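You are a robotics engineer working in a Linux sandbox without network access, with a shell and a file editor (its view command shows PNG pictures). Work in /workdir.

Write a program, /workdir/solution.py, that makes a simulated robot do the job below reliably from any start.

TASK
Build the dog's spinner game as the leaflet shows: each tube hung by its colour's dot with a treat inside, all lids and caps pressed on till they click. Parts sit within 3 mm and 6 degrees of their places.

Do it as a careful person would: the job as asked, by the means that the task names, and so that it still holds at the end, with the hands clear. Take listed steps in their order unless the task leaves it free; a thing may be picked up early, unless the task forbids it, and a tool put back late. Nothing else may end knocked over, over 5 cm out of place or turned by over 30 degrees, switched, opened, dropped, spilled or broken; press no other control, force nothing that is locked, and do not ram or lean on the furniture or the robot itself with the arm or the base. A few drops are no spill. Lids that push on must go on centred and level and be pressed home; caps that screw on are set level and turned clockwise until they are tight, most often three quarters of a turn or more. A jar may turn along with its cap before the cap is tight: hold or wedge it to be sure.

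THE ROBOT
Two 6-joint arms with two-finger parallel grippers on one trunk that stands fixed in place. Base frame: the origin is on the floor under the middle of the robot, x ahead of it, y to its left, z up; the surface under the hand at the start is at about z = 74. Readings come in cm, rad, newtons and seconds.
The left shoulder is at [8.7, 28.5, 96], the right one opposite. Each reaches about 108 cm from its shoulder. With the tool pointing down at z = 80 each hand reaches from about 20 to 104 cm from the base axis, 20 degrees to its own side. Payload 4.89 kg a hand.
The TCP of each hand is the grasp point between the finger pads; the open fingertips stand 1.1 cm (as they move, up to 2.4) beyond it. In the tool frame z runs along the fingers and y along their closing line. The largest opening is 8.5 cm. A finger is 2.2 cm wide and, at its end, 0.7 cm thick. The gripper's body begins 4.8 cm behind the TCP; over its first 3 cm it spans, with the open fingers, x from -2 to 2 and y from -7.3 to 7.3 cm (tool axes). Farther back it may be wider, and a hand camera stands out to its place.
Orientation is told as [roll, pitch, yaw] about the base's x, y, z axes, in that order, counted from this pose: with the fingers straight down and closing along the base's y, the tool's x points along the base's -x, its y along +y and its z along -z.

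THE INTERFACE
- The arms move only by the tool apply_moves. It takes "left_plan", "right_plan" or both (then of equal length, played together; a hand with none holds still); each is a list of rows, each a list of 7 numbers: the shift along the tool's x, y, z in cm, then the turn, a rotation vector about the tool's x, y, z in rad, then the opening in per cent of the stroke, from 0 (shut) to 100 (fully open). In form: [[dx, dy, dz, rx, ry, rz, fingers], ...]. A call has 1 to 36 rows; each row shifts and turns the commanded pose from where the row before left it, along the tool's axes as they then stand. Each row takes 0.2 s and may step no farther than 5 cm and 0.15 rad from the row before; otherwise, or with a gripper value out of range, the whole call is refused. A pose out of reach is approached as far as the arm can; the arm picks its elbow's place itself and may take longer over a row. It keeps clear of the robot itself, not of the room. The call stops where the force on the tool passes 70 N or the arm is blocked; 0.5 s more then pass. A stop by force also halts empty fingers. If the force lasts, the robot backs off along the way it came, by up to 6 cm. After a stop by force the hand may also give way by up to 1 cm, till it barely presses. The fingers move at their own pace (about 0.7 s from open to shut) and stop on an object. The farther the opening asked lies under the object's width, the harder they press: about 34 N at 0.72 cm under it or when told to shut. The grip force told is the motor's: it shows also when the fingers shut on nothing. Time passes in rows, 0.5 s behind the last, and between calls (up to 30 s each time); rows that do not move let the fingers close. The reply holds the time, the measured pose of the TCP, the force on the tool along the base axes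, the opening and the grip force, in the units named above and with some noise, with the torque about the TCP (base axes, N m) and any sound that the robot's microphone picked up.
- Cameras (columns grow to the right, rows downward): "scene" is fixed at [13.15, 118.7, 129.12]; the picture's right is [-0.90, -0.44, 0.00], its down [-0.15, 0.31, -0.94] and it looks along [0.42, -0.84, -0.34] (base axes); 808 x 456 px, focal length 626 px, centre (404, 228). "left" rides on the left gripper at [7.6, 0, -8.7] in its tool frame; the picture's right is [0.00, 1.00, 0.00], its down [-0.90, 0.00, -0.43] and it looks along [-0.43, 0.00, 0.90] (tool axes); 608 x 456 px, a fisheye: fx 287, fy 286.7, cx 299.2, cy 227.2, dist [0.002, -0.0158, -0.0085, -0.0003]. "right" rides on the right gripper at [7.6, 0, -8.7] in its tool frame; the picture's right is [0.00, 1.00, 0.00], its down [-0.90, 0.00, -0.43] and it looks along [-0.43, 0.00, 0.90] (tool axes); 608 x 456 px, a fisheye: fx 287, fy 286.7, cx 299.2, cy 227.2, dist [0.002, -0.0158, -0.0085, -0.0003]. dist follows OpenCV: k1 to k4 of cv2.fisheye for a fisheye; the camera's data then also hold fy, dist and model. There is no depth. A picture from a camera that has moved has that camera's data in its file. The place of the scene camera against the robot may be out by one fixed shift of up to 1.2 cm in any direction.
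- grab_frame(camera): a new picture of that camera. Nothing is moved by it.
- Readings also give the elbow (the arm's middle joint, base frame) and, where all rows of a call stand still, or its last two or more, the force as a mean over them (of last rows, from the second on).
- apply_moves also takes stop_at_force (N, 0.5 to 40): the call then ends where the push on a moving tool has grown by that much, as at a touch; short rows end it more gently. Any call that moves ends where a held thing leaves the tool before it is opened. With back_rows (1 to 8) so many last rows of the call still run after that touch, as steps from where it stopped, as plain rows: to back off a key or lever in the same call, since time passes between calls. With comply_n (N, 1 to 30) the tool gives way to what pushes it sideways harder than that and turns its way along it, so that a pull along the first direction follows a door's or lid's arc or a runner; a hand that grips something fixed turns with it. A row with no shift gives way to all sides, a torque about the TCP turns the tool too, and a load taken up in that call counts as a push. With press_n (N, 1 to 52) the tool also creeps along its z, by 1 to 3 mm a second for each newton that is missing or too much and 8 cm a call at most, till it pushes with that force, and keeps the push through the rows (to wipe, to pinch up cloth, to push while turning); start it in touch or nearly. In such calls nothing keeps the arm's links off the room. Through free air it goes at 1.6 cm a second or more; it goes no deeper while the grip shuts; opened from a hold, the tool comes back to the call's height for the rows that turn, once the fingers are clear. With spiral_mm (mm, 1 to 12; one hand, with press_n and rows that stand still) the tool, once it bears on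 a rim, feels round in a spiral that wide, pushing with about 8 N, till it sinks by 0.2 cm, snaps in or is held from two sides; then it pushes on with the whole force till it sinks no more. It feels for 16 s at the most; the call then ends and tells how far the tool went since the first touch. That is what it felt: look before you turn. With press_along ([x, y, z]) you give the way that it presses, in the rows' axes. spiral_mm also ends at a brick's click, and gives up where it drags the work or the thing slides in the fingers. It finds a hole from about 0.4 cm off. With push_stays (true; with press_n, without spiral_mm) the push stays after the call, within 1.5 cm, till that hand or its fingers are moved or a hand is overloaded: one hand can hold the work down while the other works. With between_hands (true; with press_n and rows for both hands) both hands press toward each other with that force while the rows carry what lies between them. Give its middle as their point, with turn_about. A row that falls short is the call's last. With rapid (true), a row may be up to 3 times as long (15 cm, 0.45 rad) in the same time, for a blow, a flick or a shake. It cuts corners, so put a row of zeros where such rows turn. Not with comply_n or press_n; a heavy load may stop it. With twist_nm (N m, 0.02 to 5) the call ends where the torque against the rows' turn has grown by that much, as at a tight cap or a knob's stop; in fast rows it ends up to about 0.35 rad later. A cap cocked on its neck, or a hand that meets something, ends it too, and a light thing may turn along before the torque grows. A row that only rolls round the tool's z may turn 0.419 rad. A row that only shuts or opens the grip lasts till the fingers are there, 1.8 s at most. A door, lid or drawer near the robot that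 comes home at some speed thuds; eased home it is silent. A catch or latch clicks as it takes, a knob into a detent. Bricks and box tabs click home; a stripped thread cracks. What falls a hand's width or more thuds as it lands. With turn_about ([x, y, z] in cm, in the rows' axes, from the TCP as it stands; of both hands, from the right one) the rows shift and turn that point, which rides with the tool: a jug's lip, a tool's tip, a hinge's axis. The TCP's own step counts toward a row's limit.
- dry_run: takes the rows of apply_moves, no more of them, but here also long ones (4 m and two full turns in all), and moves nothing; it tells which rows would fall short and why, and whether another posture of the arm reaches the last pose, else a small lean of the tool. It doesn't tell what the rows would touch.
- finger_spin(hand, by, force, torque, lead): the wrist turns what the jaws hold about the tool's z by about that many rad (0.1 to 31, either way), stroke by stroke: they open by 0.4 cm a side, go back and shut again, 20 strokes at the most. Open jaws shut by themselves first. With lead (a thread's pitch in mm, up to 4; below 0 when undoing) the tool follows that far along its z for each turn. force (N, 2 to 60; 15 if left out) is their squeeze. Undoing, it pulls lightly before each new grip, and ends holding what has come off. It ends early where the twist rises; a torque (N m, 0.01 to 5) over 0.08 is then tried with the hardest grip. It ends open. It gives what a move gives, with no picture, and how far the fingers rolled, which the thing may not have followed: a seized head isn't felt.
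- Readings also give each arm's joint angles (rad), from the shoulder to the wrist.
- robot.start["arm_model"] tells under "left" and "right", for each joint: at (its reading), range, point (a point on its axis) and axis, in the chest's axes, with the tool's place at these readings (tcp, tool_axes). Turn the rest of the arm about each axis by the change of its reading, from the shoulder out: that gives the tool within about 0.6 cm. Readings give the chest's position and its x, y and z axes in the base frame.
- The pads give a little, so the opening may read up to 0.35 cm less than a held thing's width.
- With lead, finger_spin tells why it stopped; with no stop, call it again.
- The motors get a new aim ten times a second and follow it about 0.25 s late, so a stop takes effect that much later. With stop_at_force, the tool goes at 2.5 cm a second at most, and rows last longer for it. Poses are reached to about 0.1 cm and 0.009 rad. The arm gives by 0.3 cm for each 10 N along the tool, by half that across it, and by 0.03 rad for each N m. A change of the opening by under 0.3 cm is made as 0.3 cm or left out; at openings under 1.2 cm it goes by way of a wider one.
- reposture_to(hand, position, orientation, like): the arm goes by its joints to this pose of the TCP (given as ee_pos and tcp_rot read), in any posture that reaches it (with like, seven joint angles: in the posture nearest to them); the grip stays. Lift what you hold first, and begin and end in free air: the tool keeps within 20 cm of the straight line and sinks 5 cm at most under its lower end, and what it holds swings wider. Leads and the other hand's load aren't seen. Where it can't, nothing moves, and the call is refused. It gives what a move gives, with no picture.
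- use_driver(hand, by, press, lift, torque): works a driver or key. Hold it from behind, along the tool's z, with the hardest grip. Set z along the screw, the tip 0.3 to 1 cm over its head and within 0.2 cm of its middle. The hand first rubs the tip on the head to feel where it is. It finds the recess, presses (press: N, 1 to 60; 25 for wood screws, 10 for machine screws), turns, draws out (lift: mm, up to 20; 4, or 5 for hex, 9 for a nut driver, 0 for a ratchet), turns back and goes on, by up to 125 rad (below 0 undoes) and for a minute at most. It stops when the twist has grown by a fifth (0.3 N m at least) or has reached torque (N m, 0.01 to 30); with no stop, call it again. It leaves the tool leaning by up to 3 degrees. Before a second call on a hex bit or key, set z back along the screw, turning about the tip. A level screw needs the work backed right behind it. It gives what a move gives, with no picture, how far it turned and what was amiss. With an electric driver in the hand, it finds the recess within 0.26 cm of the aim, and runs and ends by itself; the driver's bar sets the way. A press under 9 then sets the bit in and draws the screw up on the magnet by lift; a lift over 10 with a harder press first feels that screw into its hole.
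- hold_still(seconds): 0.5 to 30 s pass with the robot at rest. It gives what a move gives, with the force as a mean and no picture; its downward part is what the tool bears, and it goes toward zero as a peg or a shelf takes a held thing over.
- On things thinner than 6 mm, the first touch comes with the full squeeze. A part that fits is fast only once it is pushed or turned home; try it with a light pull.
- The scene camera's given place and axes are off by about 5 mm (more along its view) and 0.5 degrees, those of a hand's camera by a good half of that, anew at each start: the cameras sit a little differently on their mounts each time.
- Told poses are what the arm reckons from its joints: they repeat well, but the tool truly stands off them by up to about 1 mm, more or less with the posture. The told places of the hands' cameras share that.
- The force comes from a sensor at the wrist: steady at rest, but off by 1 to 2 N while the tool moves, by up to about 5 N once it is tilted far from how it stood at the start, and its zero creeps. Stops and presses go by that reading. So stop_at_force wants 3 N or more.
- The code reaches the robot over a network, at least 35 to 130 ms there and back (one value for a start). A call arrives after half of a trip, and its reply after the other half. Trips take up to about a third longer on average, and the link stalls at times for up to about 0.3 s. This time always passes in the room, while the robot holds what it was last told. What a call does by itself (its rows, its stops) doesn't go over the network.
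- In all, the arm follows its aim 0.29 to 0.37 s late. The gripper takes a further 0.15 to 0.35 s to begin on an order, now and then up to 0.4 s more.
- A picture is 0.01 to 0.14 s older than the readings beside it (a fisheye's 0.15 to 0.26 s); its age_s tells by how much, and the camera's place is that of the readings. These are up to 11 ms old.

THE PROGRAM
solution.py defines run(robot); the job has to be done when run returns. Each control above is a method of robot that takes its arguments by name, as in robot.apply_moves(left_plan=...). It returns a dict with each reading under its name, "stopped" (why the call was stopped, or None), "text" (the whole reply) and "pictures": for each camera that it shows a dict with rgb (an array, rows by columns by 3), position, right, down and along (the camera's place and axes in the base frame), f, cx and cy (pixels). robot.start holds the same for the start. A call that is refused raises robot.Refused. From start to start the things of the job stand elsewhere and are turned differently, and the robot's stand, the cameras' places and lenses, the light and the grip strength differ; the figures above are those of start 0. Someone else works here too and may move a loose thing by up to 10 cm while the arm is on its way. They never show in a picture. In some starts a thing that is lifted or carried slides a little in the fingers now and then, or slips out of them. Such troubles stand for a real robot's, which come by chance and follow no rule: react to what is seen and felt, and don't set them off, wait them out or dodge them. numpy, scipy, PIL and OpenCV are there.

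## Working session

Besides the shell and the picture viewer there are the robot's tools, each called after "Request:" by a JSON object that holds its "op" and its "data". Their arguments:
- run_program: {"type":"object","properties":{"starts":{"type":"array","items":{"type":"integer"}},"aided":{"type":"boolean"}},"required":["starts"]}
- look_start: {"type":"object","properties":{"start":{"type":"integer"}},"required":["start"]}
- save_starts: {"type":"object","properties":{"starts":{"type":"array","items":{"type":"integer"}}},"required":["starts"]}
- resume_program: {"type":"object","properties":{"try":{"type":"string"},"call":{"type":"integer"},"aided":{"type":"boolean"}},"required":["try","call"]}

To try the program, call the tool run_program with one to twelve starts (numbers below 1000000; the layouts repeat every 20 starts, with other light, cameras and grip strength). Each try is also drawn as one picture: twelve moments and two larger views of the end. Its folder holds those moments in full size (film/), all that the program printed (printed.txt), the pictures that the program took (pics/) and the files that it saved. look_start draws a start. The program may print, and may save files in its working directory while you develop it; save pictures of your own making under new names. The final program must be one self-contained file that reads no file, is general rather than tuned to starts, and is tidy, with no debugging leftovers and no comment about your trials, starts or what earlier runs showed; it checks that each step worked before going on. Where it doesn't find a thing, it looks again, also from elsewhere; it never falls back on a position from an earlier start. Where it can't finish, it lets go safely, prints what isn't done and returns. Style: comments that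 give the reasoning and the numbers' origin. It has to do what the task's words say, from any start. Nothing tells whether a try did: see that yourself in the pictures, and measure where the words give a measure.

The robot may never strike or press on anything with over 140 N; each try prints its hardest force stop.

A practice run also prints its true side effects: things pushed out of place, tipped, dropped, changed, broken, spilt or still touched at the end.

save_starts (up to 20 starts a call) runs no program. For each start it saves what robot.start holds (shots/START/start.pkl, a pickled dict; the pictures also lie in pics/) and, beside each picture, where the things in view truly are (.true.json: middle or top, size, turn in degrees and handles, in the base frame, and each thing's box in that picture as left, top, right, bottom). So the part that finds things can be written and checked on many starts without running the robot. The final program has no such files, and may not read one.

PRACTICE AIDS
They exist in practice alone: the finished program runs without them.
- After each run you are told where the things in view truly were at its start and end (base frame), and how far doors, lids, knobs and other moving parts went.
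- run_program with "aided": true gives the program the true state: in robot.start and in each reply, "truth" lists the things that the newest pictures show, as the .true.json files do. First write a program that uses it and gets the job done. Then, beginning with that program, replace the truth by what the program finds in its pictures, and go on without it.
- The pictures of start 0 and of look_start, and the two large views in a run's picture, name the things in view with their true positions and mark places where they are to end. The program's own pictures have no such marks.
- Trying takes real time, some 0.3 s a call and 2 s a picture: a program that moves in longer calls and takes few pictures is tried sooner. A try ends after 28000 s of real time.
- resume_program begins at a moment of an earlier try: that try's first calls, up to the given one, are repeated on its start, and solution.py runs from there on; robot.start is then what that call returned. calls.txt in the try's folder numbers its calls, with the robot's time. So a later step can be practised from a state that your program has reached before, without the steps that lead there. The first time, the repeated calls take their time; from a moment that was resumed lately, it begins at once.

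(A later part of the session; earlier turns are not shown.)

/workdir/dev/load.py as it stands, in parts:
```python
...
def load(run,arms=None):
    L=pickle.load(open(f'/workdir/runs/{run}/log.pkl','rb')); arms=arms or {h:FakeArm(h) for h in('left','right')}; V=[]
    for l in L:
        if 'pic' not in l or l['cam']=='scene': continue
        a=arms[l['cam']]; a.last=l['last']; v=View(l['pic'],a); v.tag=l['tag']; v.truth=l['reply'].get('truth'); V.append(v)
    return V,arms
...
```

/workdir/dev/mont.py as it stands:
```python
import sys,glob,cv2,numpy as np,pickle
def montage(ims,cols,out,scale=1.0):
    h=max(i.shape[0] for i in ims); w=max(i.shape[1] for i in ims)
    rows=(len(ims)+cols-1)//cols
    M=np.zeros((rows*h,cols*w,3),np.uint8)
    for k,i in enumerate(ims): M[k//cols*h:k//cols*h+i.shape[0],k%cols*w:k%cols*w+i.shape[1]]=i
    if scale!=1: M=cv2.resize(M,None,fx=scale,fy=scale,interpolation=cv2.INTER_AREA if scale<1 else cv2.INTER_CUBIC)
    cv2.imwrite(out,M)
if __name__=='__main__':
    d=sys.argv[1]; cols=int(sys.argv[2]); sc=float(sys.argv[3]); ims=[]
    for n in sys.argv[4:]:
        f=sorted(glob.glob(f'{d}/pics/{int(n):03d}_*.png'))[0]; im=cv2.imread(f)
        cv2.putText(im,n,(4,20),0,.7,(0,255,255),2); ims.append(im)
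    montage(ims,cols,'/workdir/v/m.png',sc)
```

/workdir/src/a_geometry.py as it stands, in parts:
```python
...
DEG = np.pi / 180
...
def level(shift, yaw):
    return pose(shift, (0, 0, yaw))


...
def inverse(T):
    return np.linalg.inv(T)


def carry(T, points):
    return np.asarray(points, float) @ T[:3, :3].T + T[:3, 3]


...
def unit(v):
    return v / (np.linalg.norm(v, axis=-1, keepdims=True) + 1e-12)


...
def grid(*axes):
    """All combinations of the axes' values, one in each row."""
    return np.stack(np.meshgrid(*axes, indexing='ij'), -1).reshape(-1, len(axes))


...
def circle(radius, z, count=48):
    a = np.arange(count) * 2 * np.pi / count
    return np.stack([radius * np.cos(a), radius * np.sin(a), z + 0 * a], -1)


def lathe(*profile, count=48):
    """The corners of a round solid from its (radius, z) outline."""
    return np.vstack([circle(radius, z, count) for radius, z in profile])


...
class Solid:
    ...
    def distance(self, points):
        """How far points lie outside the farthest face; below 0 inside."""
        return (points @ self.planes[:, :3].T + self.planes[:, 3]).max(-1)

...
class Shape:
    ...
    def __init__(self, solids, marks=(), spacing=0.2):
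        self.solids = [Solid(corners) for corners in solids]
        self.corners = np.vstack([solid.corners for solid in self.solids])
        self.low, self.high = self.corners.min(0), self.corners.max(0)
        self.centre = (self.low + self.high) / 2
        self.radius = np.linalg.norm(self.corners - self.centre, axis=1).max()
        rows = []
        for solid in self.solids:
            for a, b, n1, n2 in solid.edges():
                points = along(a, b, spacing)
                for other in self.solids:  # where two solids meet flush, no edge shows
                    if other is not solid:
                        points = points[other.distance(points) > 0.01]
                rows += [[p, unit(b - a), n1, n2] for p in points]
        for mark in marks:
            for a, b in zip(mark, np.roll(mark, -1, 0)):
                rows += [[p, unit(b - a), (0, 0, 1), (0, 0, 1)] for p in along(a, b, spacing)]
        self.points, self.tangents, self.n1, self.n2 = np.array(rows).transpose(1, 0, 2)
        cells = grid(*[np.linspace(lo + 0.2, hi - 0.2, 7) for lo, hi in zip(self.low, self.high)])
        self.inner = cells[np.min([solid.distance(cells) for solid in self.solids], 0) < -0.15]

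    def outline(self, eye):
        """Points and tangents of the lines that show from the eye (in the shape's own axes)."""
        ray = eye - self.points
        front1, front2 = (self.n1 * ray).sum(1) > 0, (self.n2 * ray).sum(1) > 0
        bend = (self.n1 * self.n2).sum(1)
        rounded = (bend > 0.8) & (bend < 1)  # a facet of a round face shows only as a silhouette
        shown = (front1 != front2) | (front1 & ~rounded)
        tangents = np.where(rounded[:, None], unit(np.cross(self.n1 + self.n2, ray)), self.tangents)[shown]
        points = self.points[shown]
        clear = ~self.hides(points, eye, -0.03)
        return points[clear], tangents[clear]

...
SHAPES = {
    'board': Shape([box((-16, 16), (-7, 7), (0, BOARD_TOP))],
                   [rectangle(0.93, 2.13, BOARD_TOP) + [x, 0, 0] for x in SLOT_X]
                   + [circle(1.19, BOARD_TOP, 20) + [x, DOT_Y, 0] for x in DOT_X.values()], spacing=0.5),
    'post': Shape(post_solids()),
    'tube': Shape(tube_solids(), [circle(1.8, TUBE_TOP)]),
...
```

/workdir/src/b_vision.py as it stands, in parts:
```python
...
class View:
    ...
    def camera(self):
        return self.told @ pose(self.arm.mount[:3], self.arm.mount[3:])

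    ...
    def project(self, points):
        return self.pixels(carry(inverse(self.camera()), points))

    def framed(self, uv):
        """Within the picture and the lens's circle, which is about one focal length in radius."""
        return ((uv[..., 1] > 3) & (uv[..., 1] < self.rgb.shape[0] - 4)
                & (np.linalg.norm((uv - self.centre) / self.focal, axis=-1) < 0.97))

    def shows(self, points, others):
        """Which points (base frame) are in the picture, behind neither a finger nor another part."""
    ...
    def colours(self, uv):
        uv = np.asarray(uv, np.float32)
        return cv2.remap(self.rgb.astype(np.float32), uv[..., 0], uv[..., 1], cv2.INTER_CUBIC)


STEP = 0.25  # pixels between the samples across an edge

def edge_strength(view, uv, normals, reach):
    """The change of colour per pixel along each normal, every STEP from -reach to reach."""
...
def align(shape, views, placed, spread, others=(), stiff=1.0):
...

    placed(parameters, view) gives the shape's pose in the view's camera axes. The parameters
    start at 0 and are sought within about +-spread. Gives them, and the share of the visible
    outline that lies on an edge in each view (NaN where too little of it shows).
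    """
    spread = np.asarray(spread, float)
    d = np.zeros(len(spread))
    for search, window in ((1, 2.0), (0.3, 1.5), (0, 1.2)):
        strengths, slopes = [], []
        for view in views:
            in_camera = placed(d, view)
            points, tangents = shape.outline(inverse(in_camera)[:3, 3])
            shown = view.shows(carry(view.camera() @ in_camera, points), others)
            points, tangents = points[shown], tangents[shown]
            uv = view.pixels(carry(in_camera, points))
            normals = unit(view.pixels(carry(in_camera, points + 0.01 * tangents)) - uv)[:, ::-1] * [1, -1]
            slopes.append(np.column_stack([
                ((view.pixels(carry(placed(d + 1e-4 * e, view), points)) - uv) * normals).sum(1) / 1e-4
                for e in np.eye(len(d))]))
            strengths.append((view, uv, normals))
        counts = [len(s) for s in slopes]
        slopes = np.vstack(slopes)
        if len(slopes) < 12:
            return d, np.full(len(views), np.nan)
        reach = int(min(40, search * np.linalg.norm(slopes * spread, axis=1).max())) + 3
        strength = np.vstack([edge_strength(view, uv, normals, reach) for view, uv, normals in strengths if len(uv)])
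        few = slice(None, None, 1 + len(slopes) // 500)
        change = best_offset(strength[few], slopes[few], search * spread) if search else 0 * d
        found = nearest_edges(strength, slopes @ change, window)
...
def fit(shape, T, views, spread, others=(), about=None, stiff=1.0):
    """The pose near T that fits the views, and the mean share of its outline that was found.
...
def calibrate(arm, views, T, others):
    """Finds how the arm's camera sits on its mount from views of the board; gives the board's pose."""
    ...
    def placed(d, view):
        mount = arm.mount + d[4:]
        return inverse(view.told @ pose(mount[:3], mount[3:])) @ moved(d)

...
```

View /workdir/v/m.png

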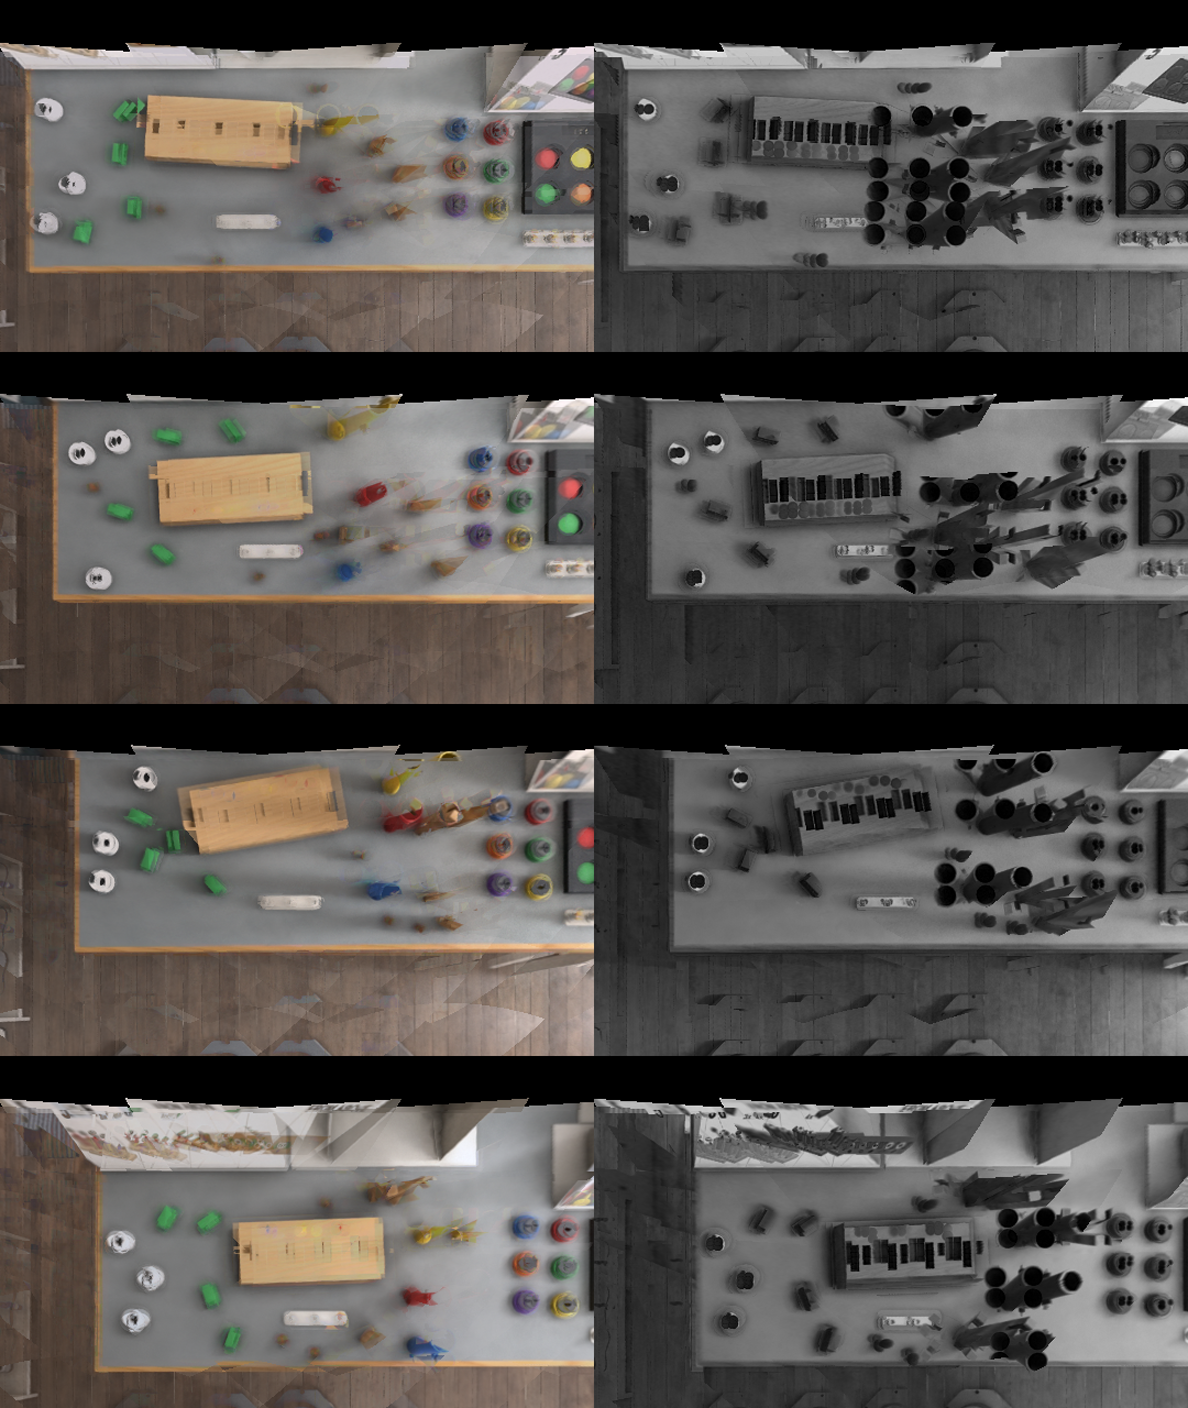

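```bash
cd /workdir && python3 - <<'E'
s=open('/workdir/src/a_geometry.py').read()
a=s.index("        cells = grid(*[np.linspace"); b=s.index("\n    def outline")
s=s[:a]+s[b:]
open('/workdir/src/a_geometry.py','w').write(s)
E
cat > src/c_finding.py <<'E'


# ---------------------------------------------------------------------------- finding things

UNSEEN, GREY, WHITE, BROWN, RED, YELLOW, BLUE, GREEN, OTHER = range(9)
TUBE_COLOURS = {'red': RED, 'yellow': YELLOW, 'blue': BLUE}
CELL = 0.4
# The part of the room that the arms can reach with the hand pointing down.
XS, YS = np.arange(28, 108, CELL), np.arange(-72, 64, CELL)


def tints(rgb):
    """ln(red / green) and ln(blue / green): unlike brightness, these hardly change with shade."""
    logs = np.log(np.maximum(rgb, 0) + 6.0)
    return logs[..., [0, 2]] - logs[..., [1]]


def table_tint(views, table):
    """One camera's colour cast: the commonest tint in front of the robot is the grey table's."""
    points = grid(np.arange(45, 86), np.arange(-40, 31), [table])
    found = np.vstack([tints(view.colours(view.project(points[view.shows(points, ())])[None])[0]) for view in views])
    counts, u, v = np.histogram2d(*found.T, bins=60, range=[(-0.3, 0.3)] * 2)
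    i, j = np.unravel_index(ndimage.gaussian_filter(counts, 1.5).argmax(), counts.shape)
    return np.array([u[i], v[j]])


def colour_classes(view):
    """Each pixel's class. The limits lie midway between the tints measured on the things."""
    rgb = cv2.GaussianBlur(view.rgb.astype(np.float32), (0, 0), 0.7)
    u, v = np.moveaxis(tints(rgb) - view.arm.cast, -1, 0)
    green = np.ascontiguousarray(view.rgb[..., 1])
    neutral = (abs(u) < 0.1) & (abs(v) < 0.14)
    bright = rgb[..., 1] > 1.17 * cv2.medianBlur(green, 81)  # against the table around it
    classes = np.select(
        [u > 0.62, (v < -0.68) & (u > -0.2), (u < -0.15) & (v > 0.15), (u < -0.25) & (v < -0.15),
         neutral & bright, neutral, (u > 0.05) & (v < -0.12)],
        [RED, YELLOW, BLUE, GREEN, WHITE, GREY, BROWN], OTHER).astype(np.uint8)
    for solid in view.fingers:
        edges = np.vstack([np.linspace(a, b, 8) for a, b, _, _ in solid.edges()])
        corners = cv2.convexHull(view.project(carry(view.tool, edges)).astype(np.int32))
        cv2.fillConvexPoly(classes, corners, UNSEEN)
    pixels = grid(*map(np.arange, classes.shape))[:, ::-1]
    classes[~view.framed(pixels).reshape(classes.shape)] = UNSEEN
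    return classes


def sample(image, uv):
    uv = np.asarray(uv, np.float32)
    return cv2.remap(image, uv[..., 0], uv[..., 1], cv2.INTER_NEAREST)


def shifted(layer, offset):
    """The map whose value at each cell is the layer's at that cell plus the offset."""
    M = np.array([[1, 0, -offset[1] / CELL], [0, 1, -offset[0] / CELL]])
    return cv2.warpAffine(layer, M, layer.shape[::-1])


# Points that lie within each part, where every picture must show its colour, and points just
# beside it, which many pictures see past. A lid's sides are as dark as the table; its top counts.
PROBES = {
    'board': (grid(np.linspace(-15, 15, 9), (-6, 3.5, 6), [2.5]),
              np.vstack([grid(np.linspace(-15, 15, 9), (-8.5, 8.5), [2.5]), grid((-17.5, 17.5), (-5, 0, 5), [2.5])])),
    'post': (grid((-0.6, 0.6), (-1.7, 1.7), (1, 4, 7, 10.5)),
             np.vstack([grid((-1.7, 1.7), (-1.5, 1.5), (1, 7, 10.5)), grid([0], (-2.9, 2.9), (1, 7, 10.5))])),
    'tube': (np.vstack([lathe((1.6, 1), (1.6, 4), (1.6, 8.5), count=6), grid((-2.6, -2.3, 2.3, 2.6), [0], [6])]),
             np.vstack([lathe((3, 1), (3, 8.5), count=6), grid([0], (-2.6, 2.6), [6])])),
    'treat': (np.vstack([circle(0.6, 1, 6), [[0, 0, 1]]]), circle(1.9, 1, 8)),
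    'lid': (circle(1.8, 1.5, 12), np.vstack([circle(3.3, 1.5, 8), circle(0.4, 1.5, 4)])),
    'cap': (grid((-0.8, 0.8), (-2, 0, 2), (0.5, 1.5)),
            np.vstack([grid((-2, 2), (-1.8, 0, 1.8), [1.5]), grid((-0.6, 0.6), (-3.2, 3.2), [1.5])])),
}
ROUND = ('treat', 'lid')


class Survey:
    """Pictures from all over the table, merged into level maps of what colour is where."""

    def __init__(self, views, table):
        self.views, self.table = views, table
        self.classes = {view: colour_classes(view) for view in views}
        self.layers = {}

    def cell_pixels(self, view, height):
        return view.project(grid(XS, YS, [self.table + height])).reshape(len(XS), len(YS), 2)

    def share(self, colour, height):
        """For each cell at this height, the share of the pictures that show the colour there."""
        height = round(height * 2) / 2
        if height not in self.layers:
            self.layers[height] = np.array([sample(self.classes[view], self.cell_pixels(view, height))
                                            for view in self.views])
        layer = self.layers[height]
        return ((layer == colour).sum(0) / ((layer != UNSEEN).sum(0) + 0.3)).astype(np.float32)

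    def table_top(self):
        """The cells of the table: the hull of its largest grey patch, and its 2 cm wooden rim."""
        patches, _ = ndimage.label(ndimage.binary_opening(self.share(GREY, 0) > 0.5, iterations=3))
        cells = np.argwhere(patches == np.bincount(patches[patches > 0]).argmax())
        top = np.zeros(patches.shape, np.uint8)
        cv2.fillConvexPoly(top, cv2.convexHull(cells[:, ::-1].astype(np.int32)), 1)
        return ndimage.binary_dilation(top, iterations=round(2 / CELL))

    def candidates(self, kind, colour, rest, area, count):
        """The likeliest poses of a part that lies in the area in the way that `rest` gives."""
        inside, beside = (carry(rest, points) for points in PROBES[kind])
        probes = [(p, 1 / len(inside)) for p in inside] + [(p, -0.8 / len(beside)) for p in beside]
        shares = {z: self.share(colour, z) for z in {p[2] for p, _ in probes}}
        still = kind in ROUND and abs(rest[2, 2]) > 0.9
        yaws = np.arange(0, 1 if still else 180 if rest[2, 2] > 0.9 else 360, 5 if kind == 'board' else 10) * DEG
        scores = np.array([sum(weight * shifted(shares[p[2]], carry(level((0, 0, 0), yaw), p)) for p, weight in probes)
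                           for yaw in yaws])
        best = scores.max(0) * area
        peaks = np.argwhere((best == ndimage.maximum_filter(best, 7)) & (best > 0.2))
        peaks = sorted(peaks, key=lambda cell: -best[tuple(cell)])[:count]
        return [level((XS[i], YS[j], self.table), yaws[scores[:, i, j].argmax()]) @ rest for i, j in peaks]

    def judge(self, kind, colour, T, others):
        """Fits a candidate to its nearest pictures. Gives its pose and a grade from 0 to 1."""
        shape, probes = SHAPES[kind], PROBES[kind][0]
        middle = carry(T, shape.centre)
        views = [view for view in self.views if view.shows(carry(T, probes), others).mean() > 0.6]
        views = sorted(views, key=lambda view: np.linalg.norm(view.camera()[:3, 3] - middle))[:4]
        if not views:
            return T, 0.0
        turn = 0 if kind in ROUND and abs(T[2, 2]) > 0.9 else 0.4 / shape.radius + 0.05
        T, support = fit(shape, T, views, (0.6, 0.6, 0, 0, 0, turn), others, about=level(middle, 0))
        points = carry(T, probes)
        seen = np.concatenate([sample(self.classes[view], view.project(points)[None])[0][view.shows(points, others)]
                               for view in views] + [[OTHER]])
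        return T, np.nan_to_num(support) * np.mean(seen == colour)

    def wall(self, board):
        """The x of the card stands' foot: a long step from grey to white behind the board."""
        layers = []
        for view in self.views:
            uv = self.cell_pixels(view, 0)
            neutral = np.isin(sample(self.classes[view], uv), (GREY, WHITE))
            shade = np.where(neutral, np.log(view.colours(uv)[..., 1].clip(1)), np.nan)
            layers.append((shade[3:] - shade[:-3]).clip(-0.3, 0.3)[:, abs(YS - board[1, 3]) < 40])
        layers = np.array(layers)
        step = (np.nansum(layers, 0) / np.isfinite(layers).sum(0).clip(1)).mean(1) * (XS[3:] > board[0, 3] + 7)
        return XS[step.argmax() + 1] if step.max() > 0.05 else XS[-1]
E
cat > dev/t5.py <<'E'
from load import *
LAY=pickle.load(open('layouts.pkl','rb'))
def yawof(T): return np.degrees(np.arctan2(T[1,0],T[0,0]))
for st in map(int,sys.argv[1:]):
    t0=time.time(); V,arms=load(f'009_start{st}'); S=[v for v in V if v.tag=='survey']
    for a in arms.values(): a.cast=table_tint([v for v in S if v.arm is a],74)
    sv=Survey(S,74); top=sv.table_top(); B=sv.candidates('board',BROWN,np.eye(4),top,1)[0]
    tb=[t for t in LAY[st] if t['n']=='board'][0]
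    res=[]
    for fl in (0,np.pi):
        res.append(fit(SHAPES['board'],B@level((0,0,0),fl),[v for v in S if v.shows(B[None,:3,3],())[0]],(1,1,.6,0,0,.05)))
    B2,s=max(res,key=lambda r:r[1])
    print(st,'cast',[a.cast for a in arms.values()],'B',B[:2,3]-tb['centre'][:2],B2[:3,3]-[*tb['centre'][:2],74],round(yawof(B2)-tb['yaw'],1),[round(r[1],2) for r in res])
    for a in arms.values():
        T=B2
        for k in range(3): T,s=calibrate(a,[v for v in V if v.tag=='board' and v.arm is a],T,())
        print('   ',a.name,a.mount,T[:3,3]-[*tb['centre'][:2],74],round(s,2))
    sv=Survey(S,74); others=[(SHAPES['board'],T)]; out=''
    for kind,col,n,nm in [('tube',RED,1,'red'),('tube',YELLOW,1,'yellow'),('tube',BLUE,1,'blue'),('post',BROWN,4,'post'),('cap',GREEN,4,'cap'),('lid',WHITE,3,'lid'),('treat',BROWN,3,'treat')]:
        R=[sv.judge(kind,col,T,others) for T in sv.candidates(kind,col,np.eye(4),top,n+5)]
        out+=f' {nm}:'
        for T,g in R:
            m=[t for t in LAY[st] if t['n']==nm and np.linalg.norm(T[:2,3]-t['centre'][:2])<1]
            if m: out+=f" {g:.2f}*{np.linalg.norm(T[:2,3]-m[0]['centre'][:2]):.1f}"+(f"/{(yawof(T)-m[0]['yaw']+90)%180-90:.0f}" if kind not in ROUND else '')
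            else: out+=f' {g:.2f}'
        others+=[(SHAPES[kind],T) for T,g in sorted(R,key=lambda r:-r[1])[:n]]
    xs=XS[top.any(1)]
    print('   ',out,'| wall',round(sv.wall(B2),1),'front',round(xs[0],1),'t',round(time.time()-t0))
E
cd dev && (python3 t5.py 1 2 3 5 8 9 > /tmp/a.txt 2>&1 & python3 t5.py 11 12 14 16 18 19 > /tmp/b.txt 2>&1; wait; cat /tmp/a.txt /tmp/b.txt)
```

```text
1 cast [array([ 0.03, -0.04]), array([ 0.02, -0.05])] B [-0.6  1.1] [-0.133 -0.062  0.298] 0.4 [np.float64(0.76), np.float64(0.86)]
    left [ 0.293  0.195  0.61   0.    -0.006 -0.001] [0.154 0.096 0.152] 0.94
    right [ 0.117 -0.288  0.361 -0.006 -0.     0.003] [0.045 0.026 0.076] 0.96
     red: 0.67*0.1/16 yellow: 0.63*0.1/-0 blue: 0.76*0.1/13 post: 0.87*0.1/-1 0.86*0.0/-0 0.84*0.1/0 0.89*0.2/0 0.24 0.27 0.22 0.20 0.21 cap: 0.86*0.3/-0 0.82*0.2/0 0.87*0.2/-0 0.87*0.2/-0 0.24 0.08 lid: 0.66*0.2 0.59*0.2 0.69 0.29 0.25 0.25 0.33 0.31 treat: 0.93*0.0 0.94*0.1 0.42 0.00 0.94*0.2 0.00 0.35 0.00 | wall 89.6 front 43.2 t 17
2 cast [array([ 0.  , -0.03]), array([-0.01, -0.04])] B [-0.   0.4] [ 0.214 -0.229  0.098] 0.5 [np.float64(0.59), np.float64(0.66)]
    left [ 0.032 -0.265  0.021  0.001 -0.001  0.001] [-0.101 -0.08   0.082] 0.95
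    right [ 0.123  0.155  0.307 -0.003  0.004  0.003] [-0.029  0.02   0.054] 0.92
     red: 0.67*0.1/-0 0.07 yellow: 0.67*0.2/-0 blue: 0.69*0.1/-0 post: 0.78*0.1/-1 0.83*0.1/0 0.78*0.0/0 0.71*0.0/-0 0.18 0.42 0.18 0.13 0.11 cap: 0.82*0.2/0 0.83*0.2/0 0.83*0.2/-0 0.80*0.2/-0 0.83*0.2/1 0.26 0.25 lid: 0.73 0.74*0.2 0.75 0.27 0.12 0.23 0.24 0.30 treat: 0.95*0.3 0.81*0.2 0.96*0.2 0.33 0.42 0.19 0.16 0.24 | wall 84.4 front 38.0 t 17
3 cast [array([-0.03, -0.03]), array([-0.06, -0.03])] B [-0.7  0.7] [-0.596  0.026  0.542] 0.2 [np.float64(0.76), np.float64(0.85)]
    left [-0.096  0.046  0.912 -0.003 -0.002  0.002] [-0.174 -0.03  -0.05 ] 0.95
    right [ 0.018  0.161  0.314  0.    -0.002  0.   ] [-0.122  0.088  0.002] 0.96
     red: 0.81*0.2/0 0.07 yellow: 0.50*0.1/-38 blue: 0.62*0.2/-49 post: 0.87*0.1/0 0.80*0.1/0 0.75*0.1/-1 0.65*0.1/1 0.18 0.35 0.35 0.28 0.33 cap: 0.82*0.2/-0 0.86*0.2/1 0.83*0.1/-0 0.88*0.2/-0 0.28 0.22 0.03 lid: 0.69 0.65*0.2 0.66 0.36 0.24 0.17 0.27 0.20 treat: 0.91*0.2 0.90*0.1 0.41 0.71*0.1 0.49 0.32 0.44 0.27 | wall 94.4 front 47.6 t 15
5 cast [array([-0.03,  0.03]), array([ 0.26, -0.17])] B [-0.6  0.5] [-0.143 -0.263  0.297] -0.2 [np.float64(0.61), np.float64(0.69)]
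    left [ 0.164  0.433  0.206 -0.002  0.001  0.002] [ 0.088 -0.153  0.162] 0.93
    right [ 0.018 -0.024  0.329 -0.     0.004 -0.001] [ 0.008 -0.011  0.054] 0.96
     red: 0.67*0.1/13 yellow: 0.55*0.1/-74 blue: 0.72*0.1/-0 post: 0.81*0.1/-0 0.62*0.1/-1 0.64*0.1/1 0.29 0.49*0.1/0 0.25 0.21 0.18 0.17 cap: 0.86*0.3/0 0.74*0.1/-3 0.71*0.2/1 0.75*0.3/0 0.24 0.11 0.11 lid: 0.53 0.63 0.54*0.2 0.22 0.05 0.29 0.24 0.21 treat: 0.95*0.1 0.69*0.1 0.77*0.2 0.00 0.00 0.15 0.11 0.00 | wall 89.6 front 43.2 t 16
8 cast [array([-0.01, -0.06]), array([-0.02, -0.05])] B [-0.  1.] [0.518 0.064 0.021] 0.1 [np.float64(0.59), np.float64(0.67)]
    left [ 0.053  0.02  -0.194 -0.001  0.001  0.001] [-0.066  0.009  0.088] 0.95
    right [-0.141 -0.087 -0.489  0.006 -0.003 -0.   ] [ 0.057 -0.117  0.199] 0.97
     red: 0.76*0.1/-1 yellow: 0.69*0.2/-1 blue: 0.63*0.1/10 post: 0.84*0.2/-1 0.82*0.2/-1 0.82*0.2/-1 0.87*0.1/-1 0.35 0.34 0.30 0.32 0.11 cap: 0.80*0.1/-0 0.87*0.1/-1 0.83*0.1/1 0.83*0.1/-1 lid: 0.75 0.79*0.1 0.76 0.30 0.31 0.27 0.24 0.27 treat: 0.93*0.1 0.91*0.1 0.92*0.1 0.00 0.25 0.00 0.31 0.27 | wall 89.6 front 43.6 t 15
9 cast [array([ 0.05, -0.1 ]), array([ 0.03, -0.1 ])] B [0.1 0.5] [-0.08  -0.247  0.196] 0.3 [np.float64(0.62), np.float64(0.71)]
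    left [ 0.001  0.1   -0.238  0.002  0.003 -0.002] [ 0.127 -0.199  0.155] 0.95
    right [ 0.127 -0.028  0.222  0.     0.     0.004] [-0.009 -0.098  0.055] 0.96
     red: 0.59*0.1/-48 yellow: 0.46*0.1/-82 0.10 blue: 0.67*0.1/-1 post: 0.83*0.1/-0 0.78*0.1/1 0.77*0.1/0 0.80*0.1/1 0.16 0.16 0.18 0.14 0.13 cap: 0.80*0.3/-1 0.66*0.3/-0 0.85*0.3/-1 0.68*0.1/-3 0.23 0.11 0.00 lid: 0.70 0.77 0.72*0.2 0.36 0.18 0.26 0.16 0.21 treat: 0.77*0.2 0.65*0.2 0.93*0.1 0.25 0.16 0.14 0.15 0.11 | wall 79.2 front 33.2 t 17
11 cast [array([ 0.  , -0.01]), array([-0.01, -0.01])] B [-0.3  0.7] [-0.04  -0.013  0.133] 0.1 [np.float64(0.6), np.float64(0.68)]
    left [ 0.159  0.287 -0.524  0.     0.002  0.002] [-0.138 -0.159  0.055] 0.93
    right [-0.018 -0.144  0.1    0.001  0.002  0.004] [-0.062  0.011  0.106] 0.95
     red: 0.64*0.1/21 yellow: 0.57*0.0/18 blue: 0.59*0.1/39 post: 0.71*0.0/-1 0.75*0.1/-0 0.77*0.1/-1 0.52*0.2/-1 0.14 0.07 0.11 0.18 0.08 cap: 0.76*0.2/1 0.79*0.2/-0 0.83*0.3/1 0.81*0.2/0 0.23 0.08 0.10 0.04 lid: 0.68*0.2 0.70 0.74 0.35 0.16 0.32 0.26 0.17 treat: 0.62*0.2 0.68*0.1 0.91*0.1 0.43 0.45 0.00 0.24 0.18 | wall 84.4 front 38.4 t 17
12 cast [array([-0.03, -0.02]), array([-0.06, -0.02])] B [-0.6  0.4] [-0.349 -0.252  0.167] -0.6 [np.float64(0.52), np.float64(0.57)]
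    left [-0.091  0.173  0.099  0.001  0.003  0.002] [-0.142 -0.102  0.178] 0.96
    right [-0.04   0.219  0.174 -0.003  0.001  0.004] [-0.07  -0.05  -0.074] 0.96
     red: 0.64*0.1/-1 yellow: 0.56*0.2/-38 blue: 0.73*0.1/0 post: 0.83*0.1/0 0.71*0.0/1 0.74*0.2/1 0.20 0.17 0.23 0.19 0.27 0.24 cap: 0.83*0.2/0 0.73*0.2/0 0.87*0.1/0 0.89*0.2/-0 lid: 0.64*0.2 0.72 0.71 0.32 0.33 0.25 0.25 0.32 treat: 0.86*0.2 0.94*0.1 0.86*0.1 0.34 0.00 0.00 0.27 0.00 | wall 99.6 front 53.2 t 16
14 cast [array([-0.03,  0.  ]), array([-0.07,  0.02])] B [-0.4  0.6] [-0.58   0.261  0.164] -0.4 [np.float64(0.51), np.float64(0.46)]
    left [ 0.303  0.237  0.016 -0.006 -0.001 -0.002] [0.077 0.147 0.04 ] 0.91
    right [ 0.08  -0.273 -0.249 -0.003 -0.009  0.   ] [-0.07   0.076 -0.035] 0.92
     red: 0.55*0.1/1 0.08 yellow: 0.40*0.1/55 blue: 0.76*0.0/0 post: 0.73*0.0/1 0.74*0.0/1 0.80*0.1/-1 0.75*0.0/-0 0.17 0.16 0.28 0.20 0.11 cap: 0.82*0.2/-1 0.82*0.2/-0 0.74*0.0/1 0.82*0.2/0 0.20 0.01 0.07 lid: 0.73*0.2 0.85 0.75 0.17 0.31 0.35 0.15 0.31 treat: 0.91*0.1 0.93*0.1 0.89*0.1 0.34 0.00 0.27 0.00 0.19 | wall 99.6 front 53.2 t 15
16 cast [array([ 0.02, -0.11]), array([ 0.02, -0.12])] B [-0.5  1. ] [-0.318 -0.083  0.062] -0.4 [np.float64(0.67), np.float64(0.77)]
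    left [-0.04   0.301  0.19  -0.001  0.004 -0.003] [0.12  0.076 0.057] 0.93
    right [ 0.14   0.235 -0.246 -0.003 -0.005 -0.002] [ 0.047 -0.004  0.08 ] 0.94
     red: 0.64*0.0/17 yellow: 0.81*0.1/-0 blue: 0.65*0.0/72 post: 0.77*0.0/1 0.89*0.0/1 0.89*0.0/-1 0.75*0.0/-1 0.16 0.21 0.19 0.10 0.12 cap: 0.87*0.1/-0 0.80*0.1/-0 0.86*0.2/-0 0.83*0.1/-0 0.22 lid: 0.75*0.1 0.72 0.76 0.27 0.28 0.27 0.23 0.27 treat: 0.89*0.0 0.91*0.0 0.93*0.1 0.29 0.28 0.26 0.28 0.21 | wall 89.6 front 43.2 t 16
18 cast [array([ 0.04, -0.11]), array([ 0.01, -0.09])] B [-0.   0.5] [-0.266 -0.508  0.414] 0.5 [np.float64(0.46), np.float64(0.53)]
    left [-0.015  0.162  0.671 -0.001  0.003  0.004] [ 0.031 -0.111  0.142] 0.96
    right [ 0.302  0.012 -0.146  0.002  0.001 -0.005] [-0.065  0.002  0.082] 0.93
     red: 0.60*0.1/-1 0.07 0.06 yellow: 0.60*0.1/0 0.05 0.05 0.07 blue: 0.55*0.1/-7 post: 0.72*0.0/0 0.66*0.1/-1 0.62*0.1/-3 0.73*0.1/-0 0.19 0.13 0.20 0.24 0.23 cap: 0.81*0.2/1 0.82*0.1/2 0.76*0.2/0 0.81*0.2/-0 0.27 0.18 0.18 0.02 lid: 0.73 0.73 0.74*0.1 0.14 0.16 0.18 0.22 0.16 treat: 0.94*0.1 0.64*0.3 0.45 0.43 0.56*0.2 0.42 0.28 0.41 | wall 79.6 front 32.8 t 16
19 cast [array([ 0.06, -0.1 ]), array([ 0.01, -0.07])] B [-0.  -0.9] [ 0.522 -0.568 -0.556] 0.2 [np.float64(0.57), np.float64(0.49)]
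    left [ 0.11   0.112  0.551 -0.004 -0.001  0.   ] [-0.119 -0.008  0.04 ] 0.95
    right [ 0.208 -0.086 -0.702  0.004  0.007  0.002] [-0.025 -0.037  0.049] 0.96
     red: 0.50*0.0/-71 yellow: 0.69*0.1/0 blue: 0.49*0.1/67 post: 0.74*0.1/-1 0.73*0.1/-1 0.82*0.1/-0 0.80*0.1/-0 0.16 0.30 0.20 0.24 0.15 cap: 0.79*0.2/-0 0.73*0.1/-0 0.79*0.2/-0 0.82*0.2/0 0.21 lid: 0.74*0.2 0.72 0.73 0.26 0.09 0.20 0.33 0.23 treat: 0.84*0.1 0.85*0.1 0.77*0.2 0.29 0.32 0.15 0.11 0.20 | wall 84.4 front 37.6 t 15
```

```bash
cd /workdir && python3 - <<'E'
s=open('src/c_finding.py').read()
a=s.index('def table_tint'); b=s.index('def colour_classes')
s=s[:a]+'''def table_tint(views, table):
    """One camera's colour cast: the tint of the grey table, the nearest to neutral of all."""
    points = grid(np.arange(45, 86), np.arange(-40, 31), [table])
    found = np.vstack([tints(view.colours(view.project(points)[None])[0][view.shows(points, ())]) for view in views])
    cast = np.zeros(2)
    for _ in range(4):
        cast = np.median(found[np.linalg.norm(found - cast, axis=1) < 0.17], 0)
    return cast


'''+s[b:]
s=s.replace("""        T, support = fit(shape, T, views, (0.6, 0.6, 0, 0, 0, turn), others, about=level(middle, 0))
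""","""        T, support = fit(shape, T, views, (0.6, 0.6, 0, 0, 0, turn), others, about=level(middle, 0))
        if kind == 'tube' and support > 0.4:
            T, support = fit(shape, turned_to_pins(T, views, others), views, (0.3, 0.3, 0, 0, 0, 0.05), others,
                             about=level(middle, 0))
""")
s=s.replace('''class Survey:''','''def turned_to_pins(T, views, others):
    """The tube's pose, turned about its axis to where its hubs and pins show best."""
    def score(turn):
        tried = T @ level((0, 0, 0), turn)
        strengths = [0.0]
        for view in views:
            in_camera = inverse(view.camera()) @ tried
            uv, normals, points = visible_outline(SHAPES['tube'], in_camera, view, others)
            stubs = abs(points[:, 0]) > 2.2
            if stubs.any():
                strengths.extend(edge_strength(view, uv[stubs], normals[stubs], 0.5).max(1))
        return np.mean(np.sqrt(strengths))

    return T @ level((0, 0, 0), max(np.arange(-90, 90, 5) * DEG, key=score))


class Survey:''')
open('src/c_finding.py','w').write(s)
s=open('src/b_vision.py').read()
a=s.index("        strengths, slopes = [], []"); b=s.index("        counts = [len(s)")
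s=s[:a]+'''        strengths, slopes = [], []
        for view in views:
            uv, normals, points = visible_outline(shape, placed(d, view), view, others)
            slopes.append(np.column_stack([
                ((view.pixels(carry(placed(d + 1e-4 * e, view), points)) - uv) * normals).sum(1) / 1e-4
                for e in np.eye(len(d))]))
            strengths.append((view, uv, normals))
'''+s[b:]
s=s.replace('''STEP = 0.25 ''','''def visible_outline(shape, in_camera, view, others):
    """The pixels of the shape's outline that show, their normals, and their points on the shape."""
    points, tangents = shape.outline(inverse(in_camera)[:3, 3])
    shown = view.shows(carry(view.camera() @ in_camera, points), others)
    points, tangents = points[shown], tangents[shown]
    uv = view.pixels(carry(in_camera, points))
    return uv, unit(view.pixels(carry(in_camera, points + 0.01 * tangents)) - uv)[:, ::-1] * [1, -1], points


STEP = 0.25 ''')
open('src/b_vision.py','w').write(s)
s=open('dev/t5.py').read()
s=s.replace("print(st,'cast'","0 and print(st,'cast'").replace("print('   ',a.name","0 and print('   ',a.name").replace("print('   ',out","print(st,out")
s=s.replace("        R=[sv.judge","        area=top.copy()\n        for sh,To in others:\n            for so in sh.solids[:1]: area&=(so.distance(carry(inverse(To),grid(XS,YS,[74.5])))>.8).reshape(area.shape)\n        R=[sv.judge").replace("np.eye(4),top,n+5)","np.eye(4),area,n+5)")
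s=s.replace("else: out+=f' {g:.2f}'","elif g>.33: out+=f' {g:.2f}'+(f'@{T[0,3]:.0f},{T[1,3]:.0f}' if g<.52 else '')")
open('dev/t5.py','w').write(s)
E
cd dev && (python3 t5.py 1 2 3 5 8 9 > /tmp/a.txt 2>&1 & python3 t5.py 11 12 14 16 18 19 > /tmp/b.txt 2>&1; wait; cat /tmp/a.txt /tmp/b.txt); grep -h -o "stopped[^|]*" ../runs/00[5-8]*/printed.txt | cut -c1-200 | sort | uniq -c | sort -rn | head -5
```

```text
solution:422: RuntimeWarning: Mean of empty slice
1  red: 0.78*0.1/0 yellow: 0.63*0.1/-0 blue: 0.83*0.1/-0 post: 0.87*0.1/-1 0.84*0.0/-0 0.84*0.1/0 0.89*0.2/0 cap: 0.86*0.3/-0 0.82*0.2/0 0.87*0.2/-0 0.87*0.2/-0 lid: 0.66*0.2 0.59*0.2 0.69 0.33@91,-3 treat: 0.94*0.1 0.93*0.0 0.42@81,-71 0.94*0.2 0.35@45,-70 | wall 89.6 front 43.2 t 21
2  red: 0.68*0.1/-0 yellow: 0.69*0.2/-1 blue: 0.68*0.1/-1 post: 0.78*0.1/-1 0.83*0.1/0 0.78*0.0/0 0.71*0.0/-0 0.46@39,29 cap: 0.82*0.2/0 0.83*0.2/0 0.83*0.2/-0 0.80*0.2/-0 0.83*0.2/1 lid: 0.73 0.74*0.2 0.75 treat: 0.95*0.3 0.81*0.2 0.96*0.2 0.36@76,-61 | wall 84.4 front 38.0 t 21
3  red: 0.81*0.2/0 yellow: 0.65*0.1/1 blue: 0.80*0.1/-1 post: 0.85*0.1/0 0.73*0.1/-0 0.80*0.1/0 0.63*0.1/1 cap: 0.82*0.2/-0 0.86*0.2/1 0.83*0.1/-0 0.88*0.2/-0 0.37@66,-64 lid: 0.69 0.65*0.2 0.66 0.36@95,50 treat: 0.91*0.2 0.90*0.1 0.35@85,-55 0.71*0.1 0.49@67,-71 0.45@65,-71 | wall 94.4 front 47.6 t 22
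5  red: yellow: blue: post: 0.52 0.47@75,43 0.33@81,43 0.36@79,43 cap: 0.48*0.7/-2 0.84*0.7/0 0.73*0.6/0 lid: 0.59 0.63*0.6 0.64 treat: 0.88*0.6 0.70*0.7 | wall 89.2 front 42.8 t 12
8  red: 0.77*0.1/-1 yellow: 0.69*0.2/-1 blue: 0.73*0.1/-0 post: 0.84*0.2/-1 0.82*0.2/-1 0.82*0.2/-1 0.87*0.1/-1 0.35@67,-58 0.35@61,-57 cap: 0.80*0.1/-0 0.87*0.1/-1 0.83*0.1/1 0.83*0.1/-1 lid: 0.75 0.79*0.1 0.76 treat: 0.93*0.1 0.91*0.1 0.92*0.1 | wall 89.6 front 43.6 t 20
9  red: 0.68*0.1/0 yellow: 0.60*0.1/-1 blue: 0.69*0.1/-1 post: 0.83*0.1/-0 0.78*0.1/1 0.77*0.1/0 0.80*0.1/1 cap: 0.80*0.3/-1 0.66*0.3/-0 0.84*0.3/-1 0.70*0.1/-4 lid: 0.70 0.77 0.72*0.2 0.36@86,-66 treat: 0.77*0.2 0.65*0.2 0.93*0.1 | wall 79.2 front 33.2 t 17
11  red: 0.74*0.1/-0 yellow: 0.69*0.0/-1 blue: 0.74*0.1/-0 post: 0.70*0.0/-1 0.73*0.1/-0 0.75*0.1/-1 0.51*0.2/-1 0.39@39,26 cap: 0.76*0.2/1 0.79*0.2/-0 0.83*0.3/1 0.81*0.2/0 lid: 0.68*0.2 0.70 0.74 0.35@86,40 treat: 0.62*0.2 0.68*0.1 0.91*0.1 0.45@45,-72 0.36@76,-65 | wall 84.4 front 38.4 t 22
12  red: 0.64*0.1/-1 yellow: 0.66*0.2/-2 blue: 0.70*0.0/-1 post: 0.83*0.1/0 0.71*0.0/1 0.74*0.2/1 cap: 0.73*0.2/0 0.83*0.2/0 0.87*0.1/0 0.89*0.2/-0 lid: 0.64*0.2 0.72 0.71 0.33@101,45 0.33@101,34 treat: 0.86*0.2 0.94*0.1 0.86*0.1 0.34@90,-60 | wall 99.6 front 53.2 t 22
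14  red: 0.55*0.1/1 yellow: 0.49*0.1/0 blue: 0.76*0.0/0 post: 0.73*0.0/1 0.74*0.0/1 0.80*0.1/-1 0.75*0.0/-0 cap: 0.82*0.2/-1 0.74*0.0/1 0.82*0.2/-0 0.82*0.2/0 lid: 0.73*0.2 0.85 0.75 0.35@101,32 treat: 0.93*0.1 0.89*0.1 0.91*0.1 0.34@90,-65 | wall 99.6 front 53.2 t 22
16  red: 0.77*0.0/-0 yellow: 0.81*0.1/-0 blue: 0.83*0.0/-1 post: 0.76*0.0/1 0.89*0.0/1 0.90*0.0/-1 0.75*0.0/-1 cap: 0.87*0.1/-0 0.80*0.1/-0 0.86*0.2/-0 0.83*0.1/-0 lid: 0.75*0.1 0.72 0.76 treat: 0.89*0.0 0.91*0.0 0.93*0.1 | wall 89.6 front 43.2 t 21
18  red: 0.61*0.1/-0 yellow: 0.61*0.1/0 blue: 0.62*0.1/4 post: 0.72*0.0/0 0.62*0.1/-1 0.63*0.1/-2 0.73*0.1/-1 cap: 0.81*0.2/1 0.82*0.1/2 0.81*0.2/-0 0.76*0.2/0 lid: 0.73 0.73 0.74*0.1 treat: 0.94*0.1 0.64*0.3 0.45@41,-65 0.43@41,-69 0.56*0.2 0.42@50,-71 0.41@52,-71 | wall 79.6 front 32.8 t 19
19  red: 0.66*0.0/-1 yellow: 0.67*0.1/0 blue: 0.66*0.1/0 post: 0.74*0.1/-1 0.73*0.1/-1 0.80*0.1/-0 0.82*0.1/-0 cap: 0.79*0.2/-0 0.74*0.1/-0 0.79*0.2/-0 0.82*0.2/0 lid: 0.74*0.2 0.72 0.73 0.33@86,35 treat: 0.84*0.1 0.85*0.1 0.77*0.2 | wall 84.4 front 37.6 t 14
      2 stopped in row 8 (left hand): the force on the tool changed by as much as was asked; the commanded pose now lies on the row's line, as far along as the tool got (["stopped in row 8 (left hand): the fo
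      2 stopped in row 6 (left hand): the force on the tool changed by as much as was asked; the commanded pose now lies on the row's line, as far along as the tool got"]
      2 stopped in row 11 (left hand): the force on the tool changed by as much as was asked; the commanded pose now lies on the row's line, as far along as the tool got (["stopped in row 11 (left hand): the 
      2 stopped in row 10 (left hand): the force on the tool changed by as much as was asked; the commanded pose now lies on the row's line, as far along as the tool got (["stopped in row 10 (left hand): the 
      1 stopped in row 9 (right hand): the force on the tool changed by as much as was asked; the commanded pose now lies on the row's line, as far along as the tool got (["stopped in row 9 (right hand): the 
```

```bash
cd /workdir/dev && cat > t6.py <<'E'
from load import *
ims=[]
PAL=np.array([(0,0,0),(128,128,128),(255,255,255),(40,100,170),(0,0,255),(0,255,255),(255,0,0),(0,200,0),(255,0,255)],np.uint8)
for st,idx,cast in [(5,(1,4),(.26,-.17)),(12,(4,1),(-.06,-.02))]:
    V,arms=load(f'009_start{st}'); S=[v for v in V if v.tag=='survey' and v.arm.name=='right']; arms['right'].cast=np.array(cast)
    for i in idx: ims+=[S[i].rgb[:,:,::-1],PAL[colour_classes(S[i])]]
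montage(ims,4,'/workdir/v/m.png',.8)
E
python3 t6.py
```

```text
(no output)
```

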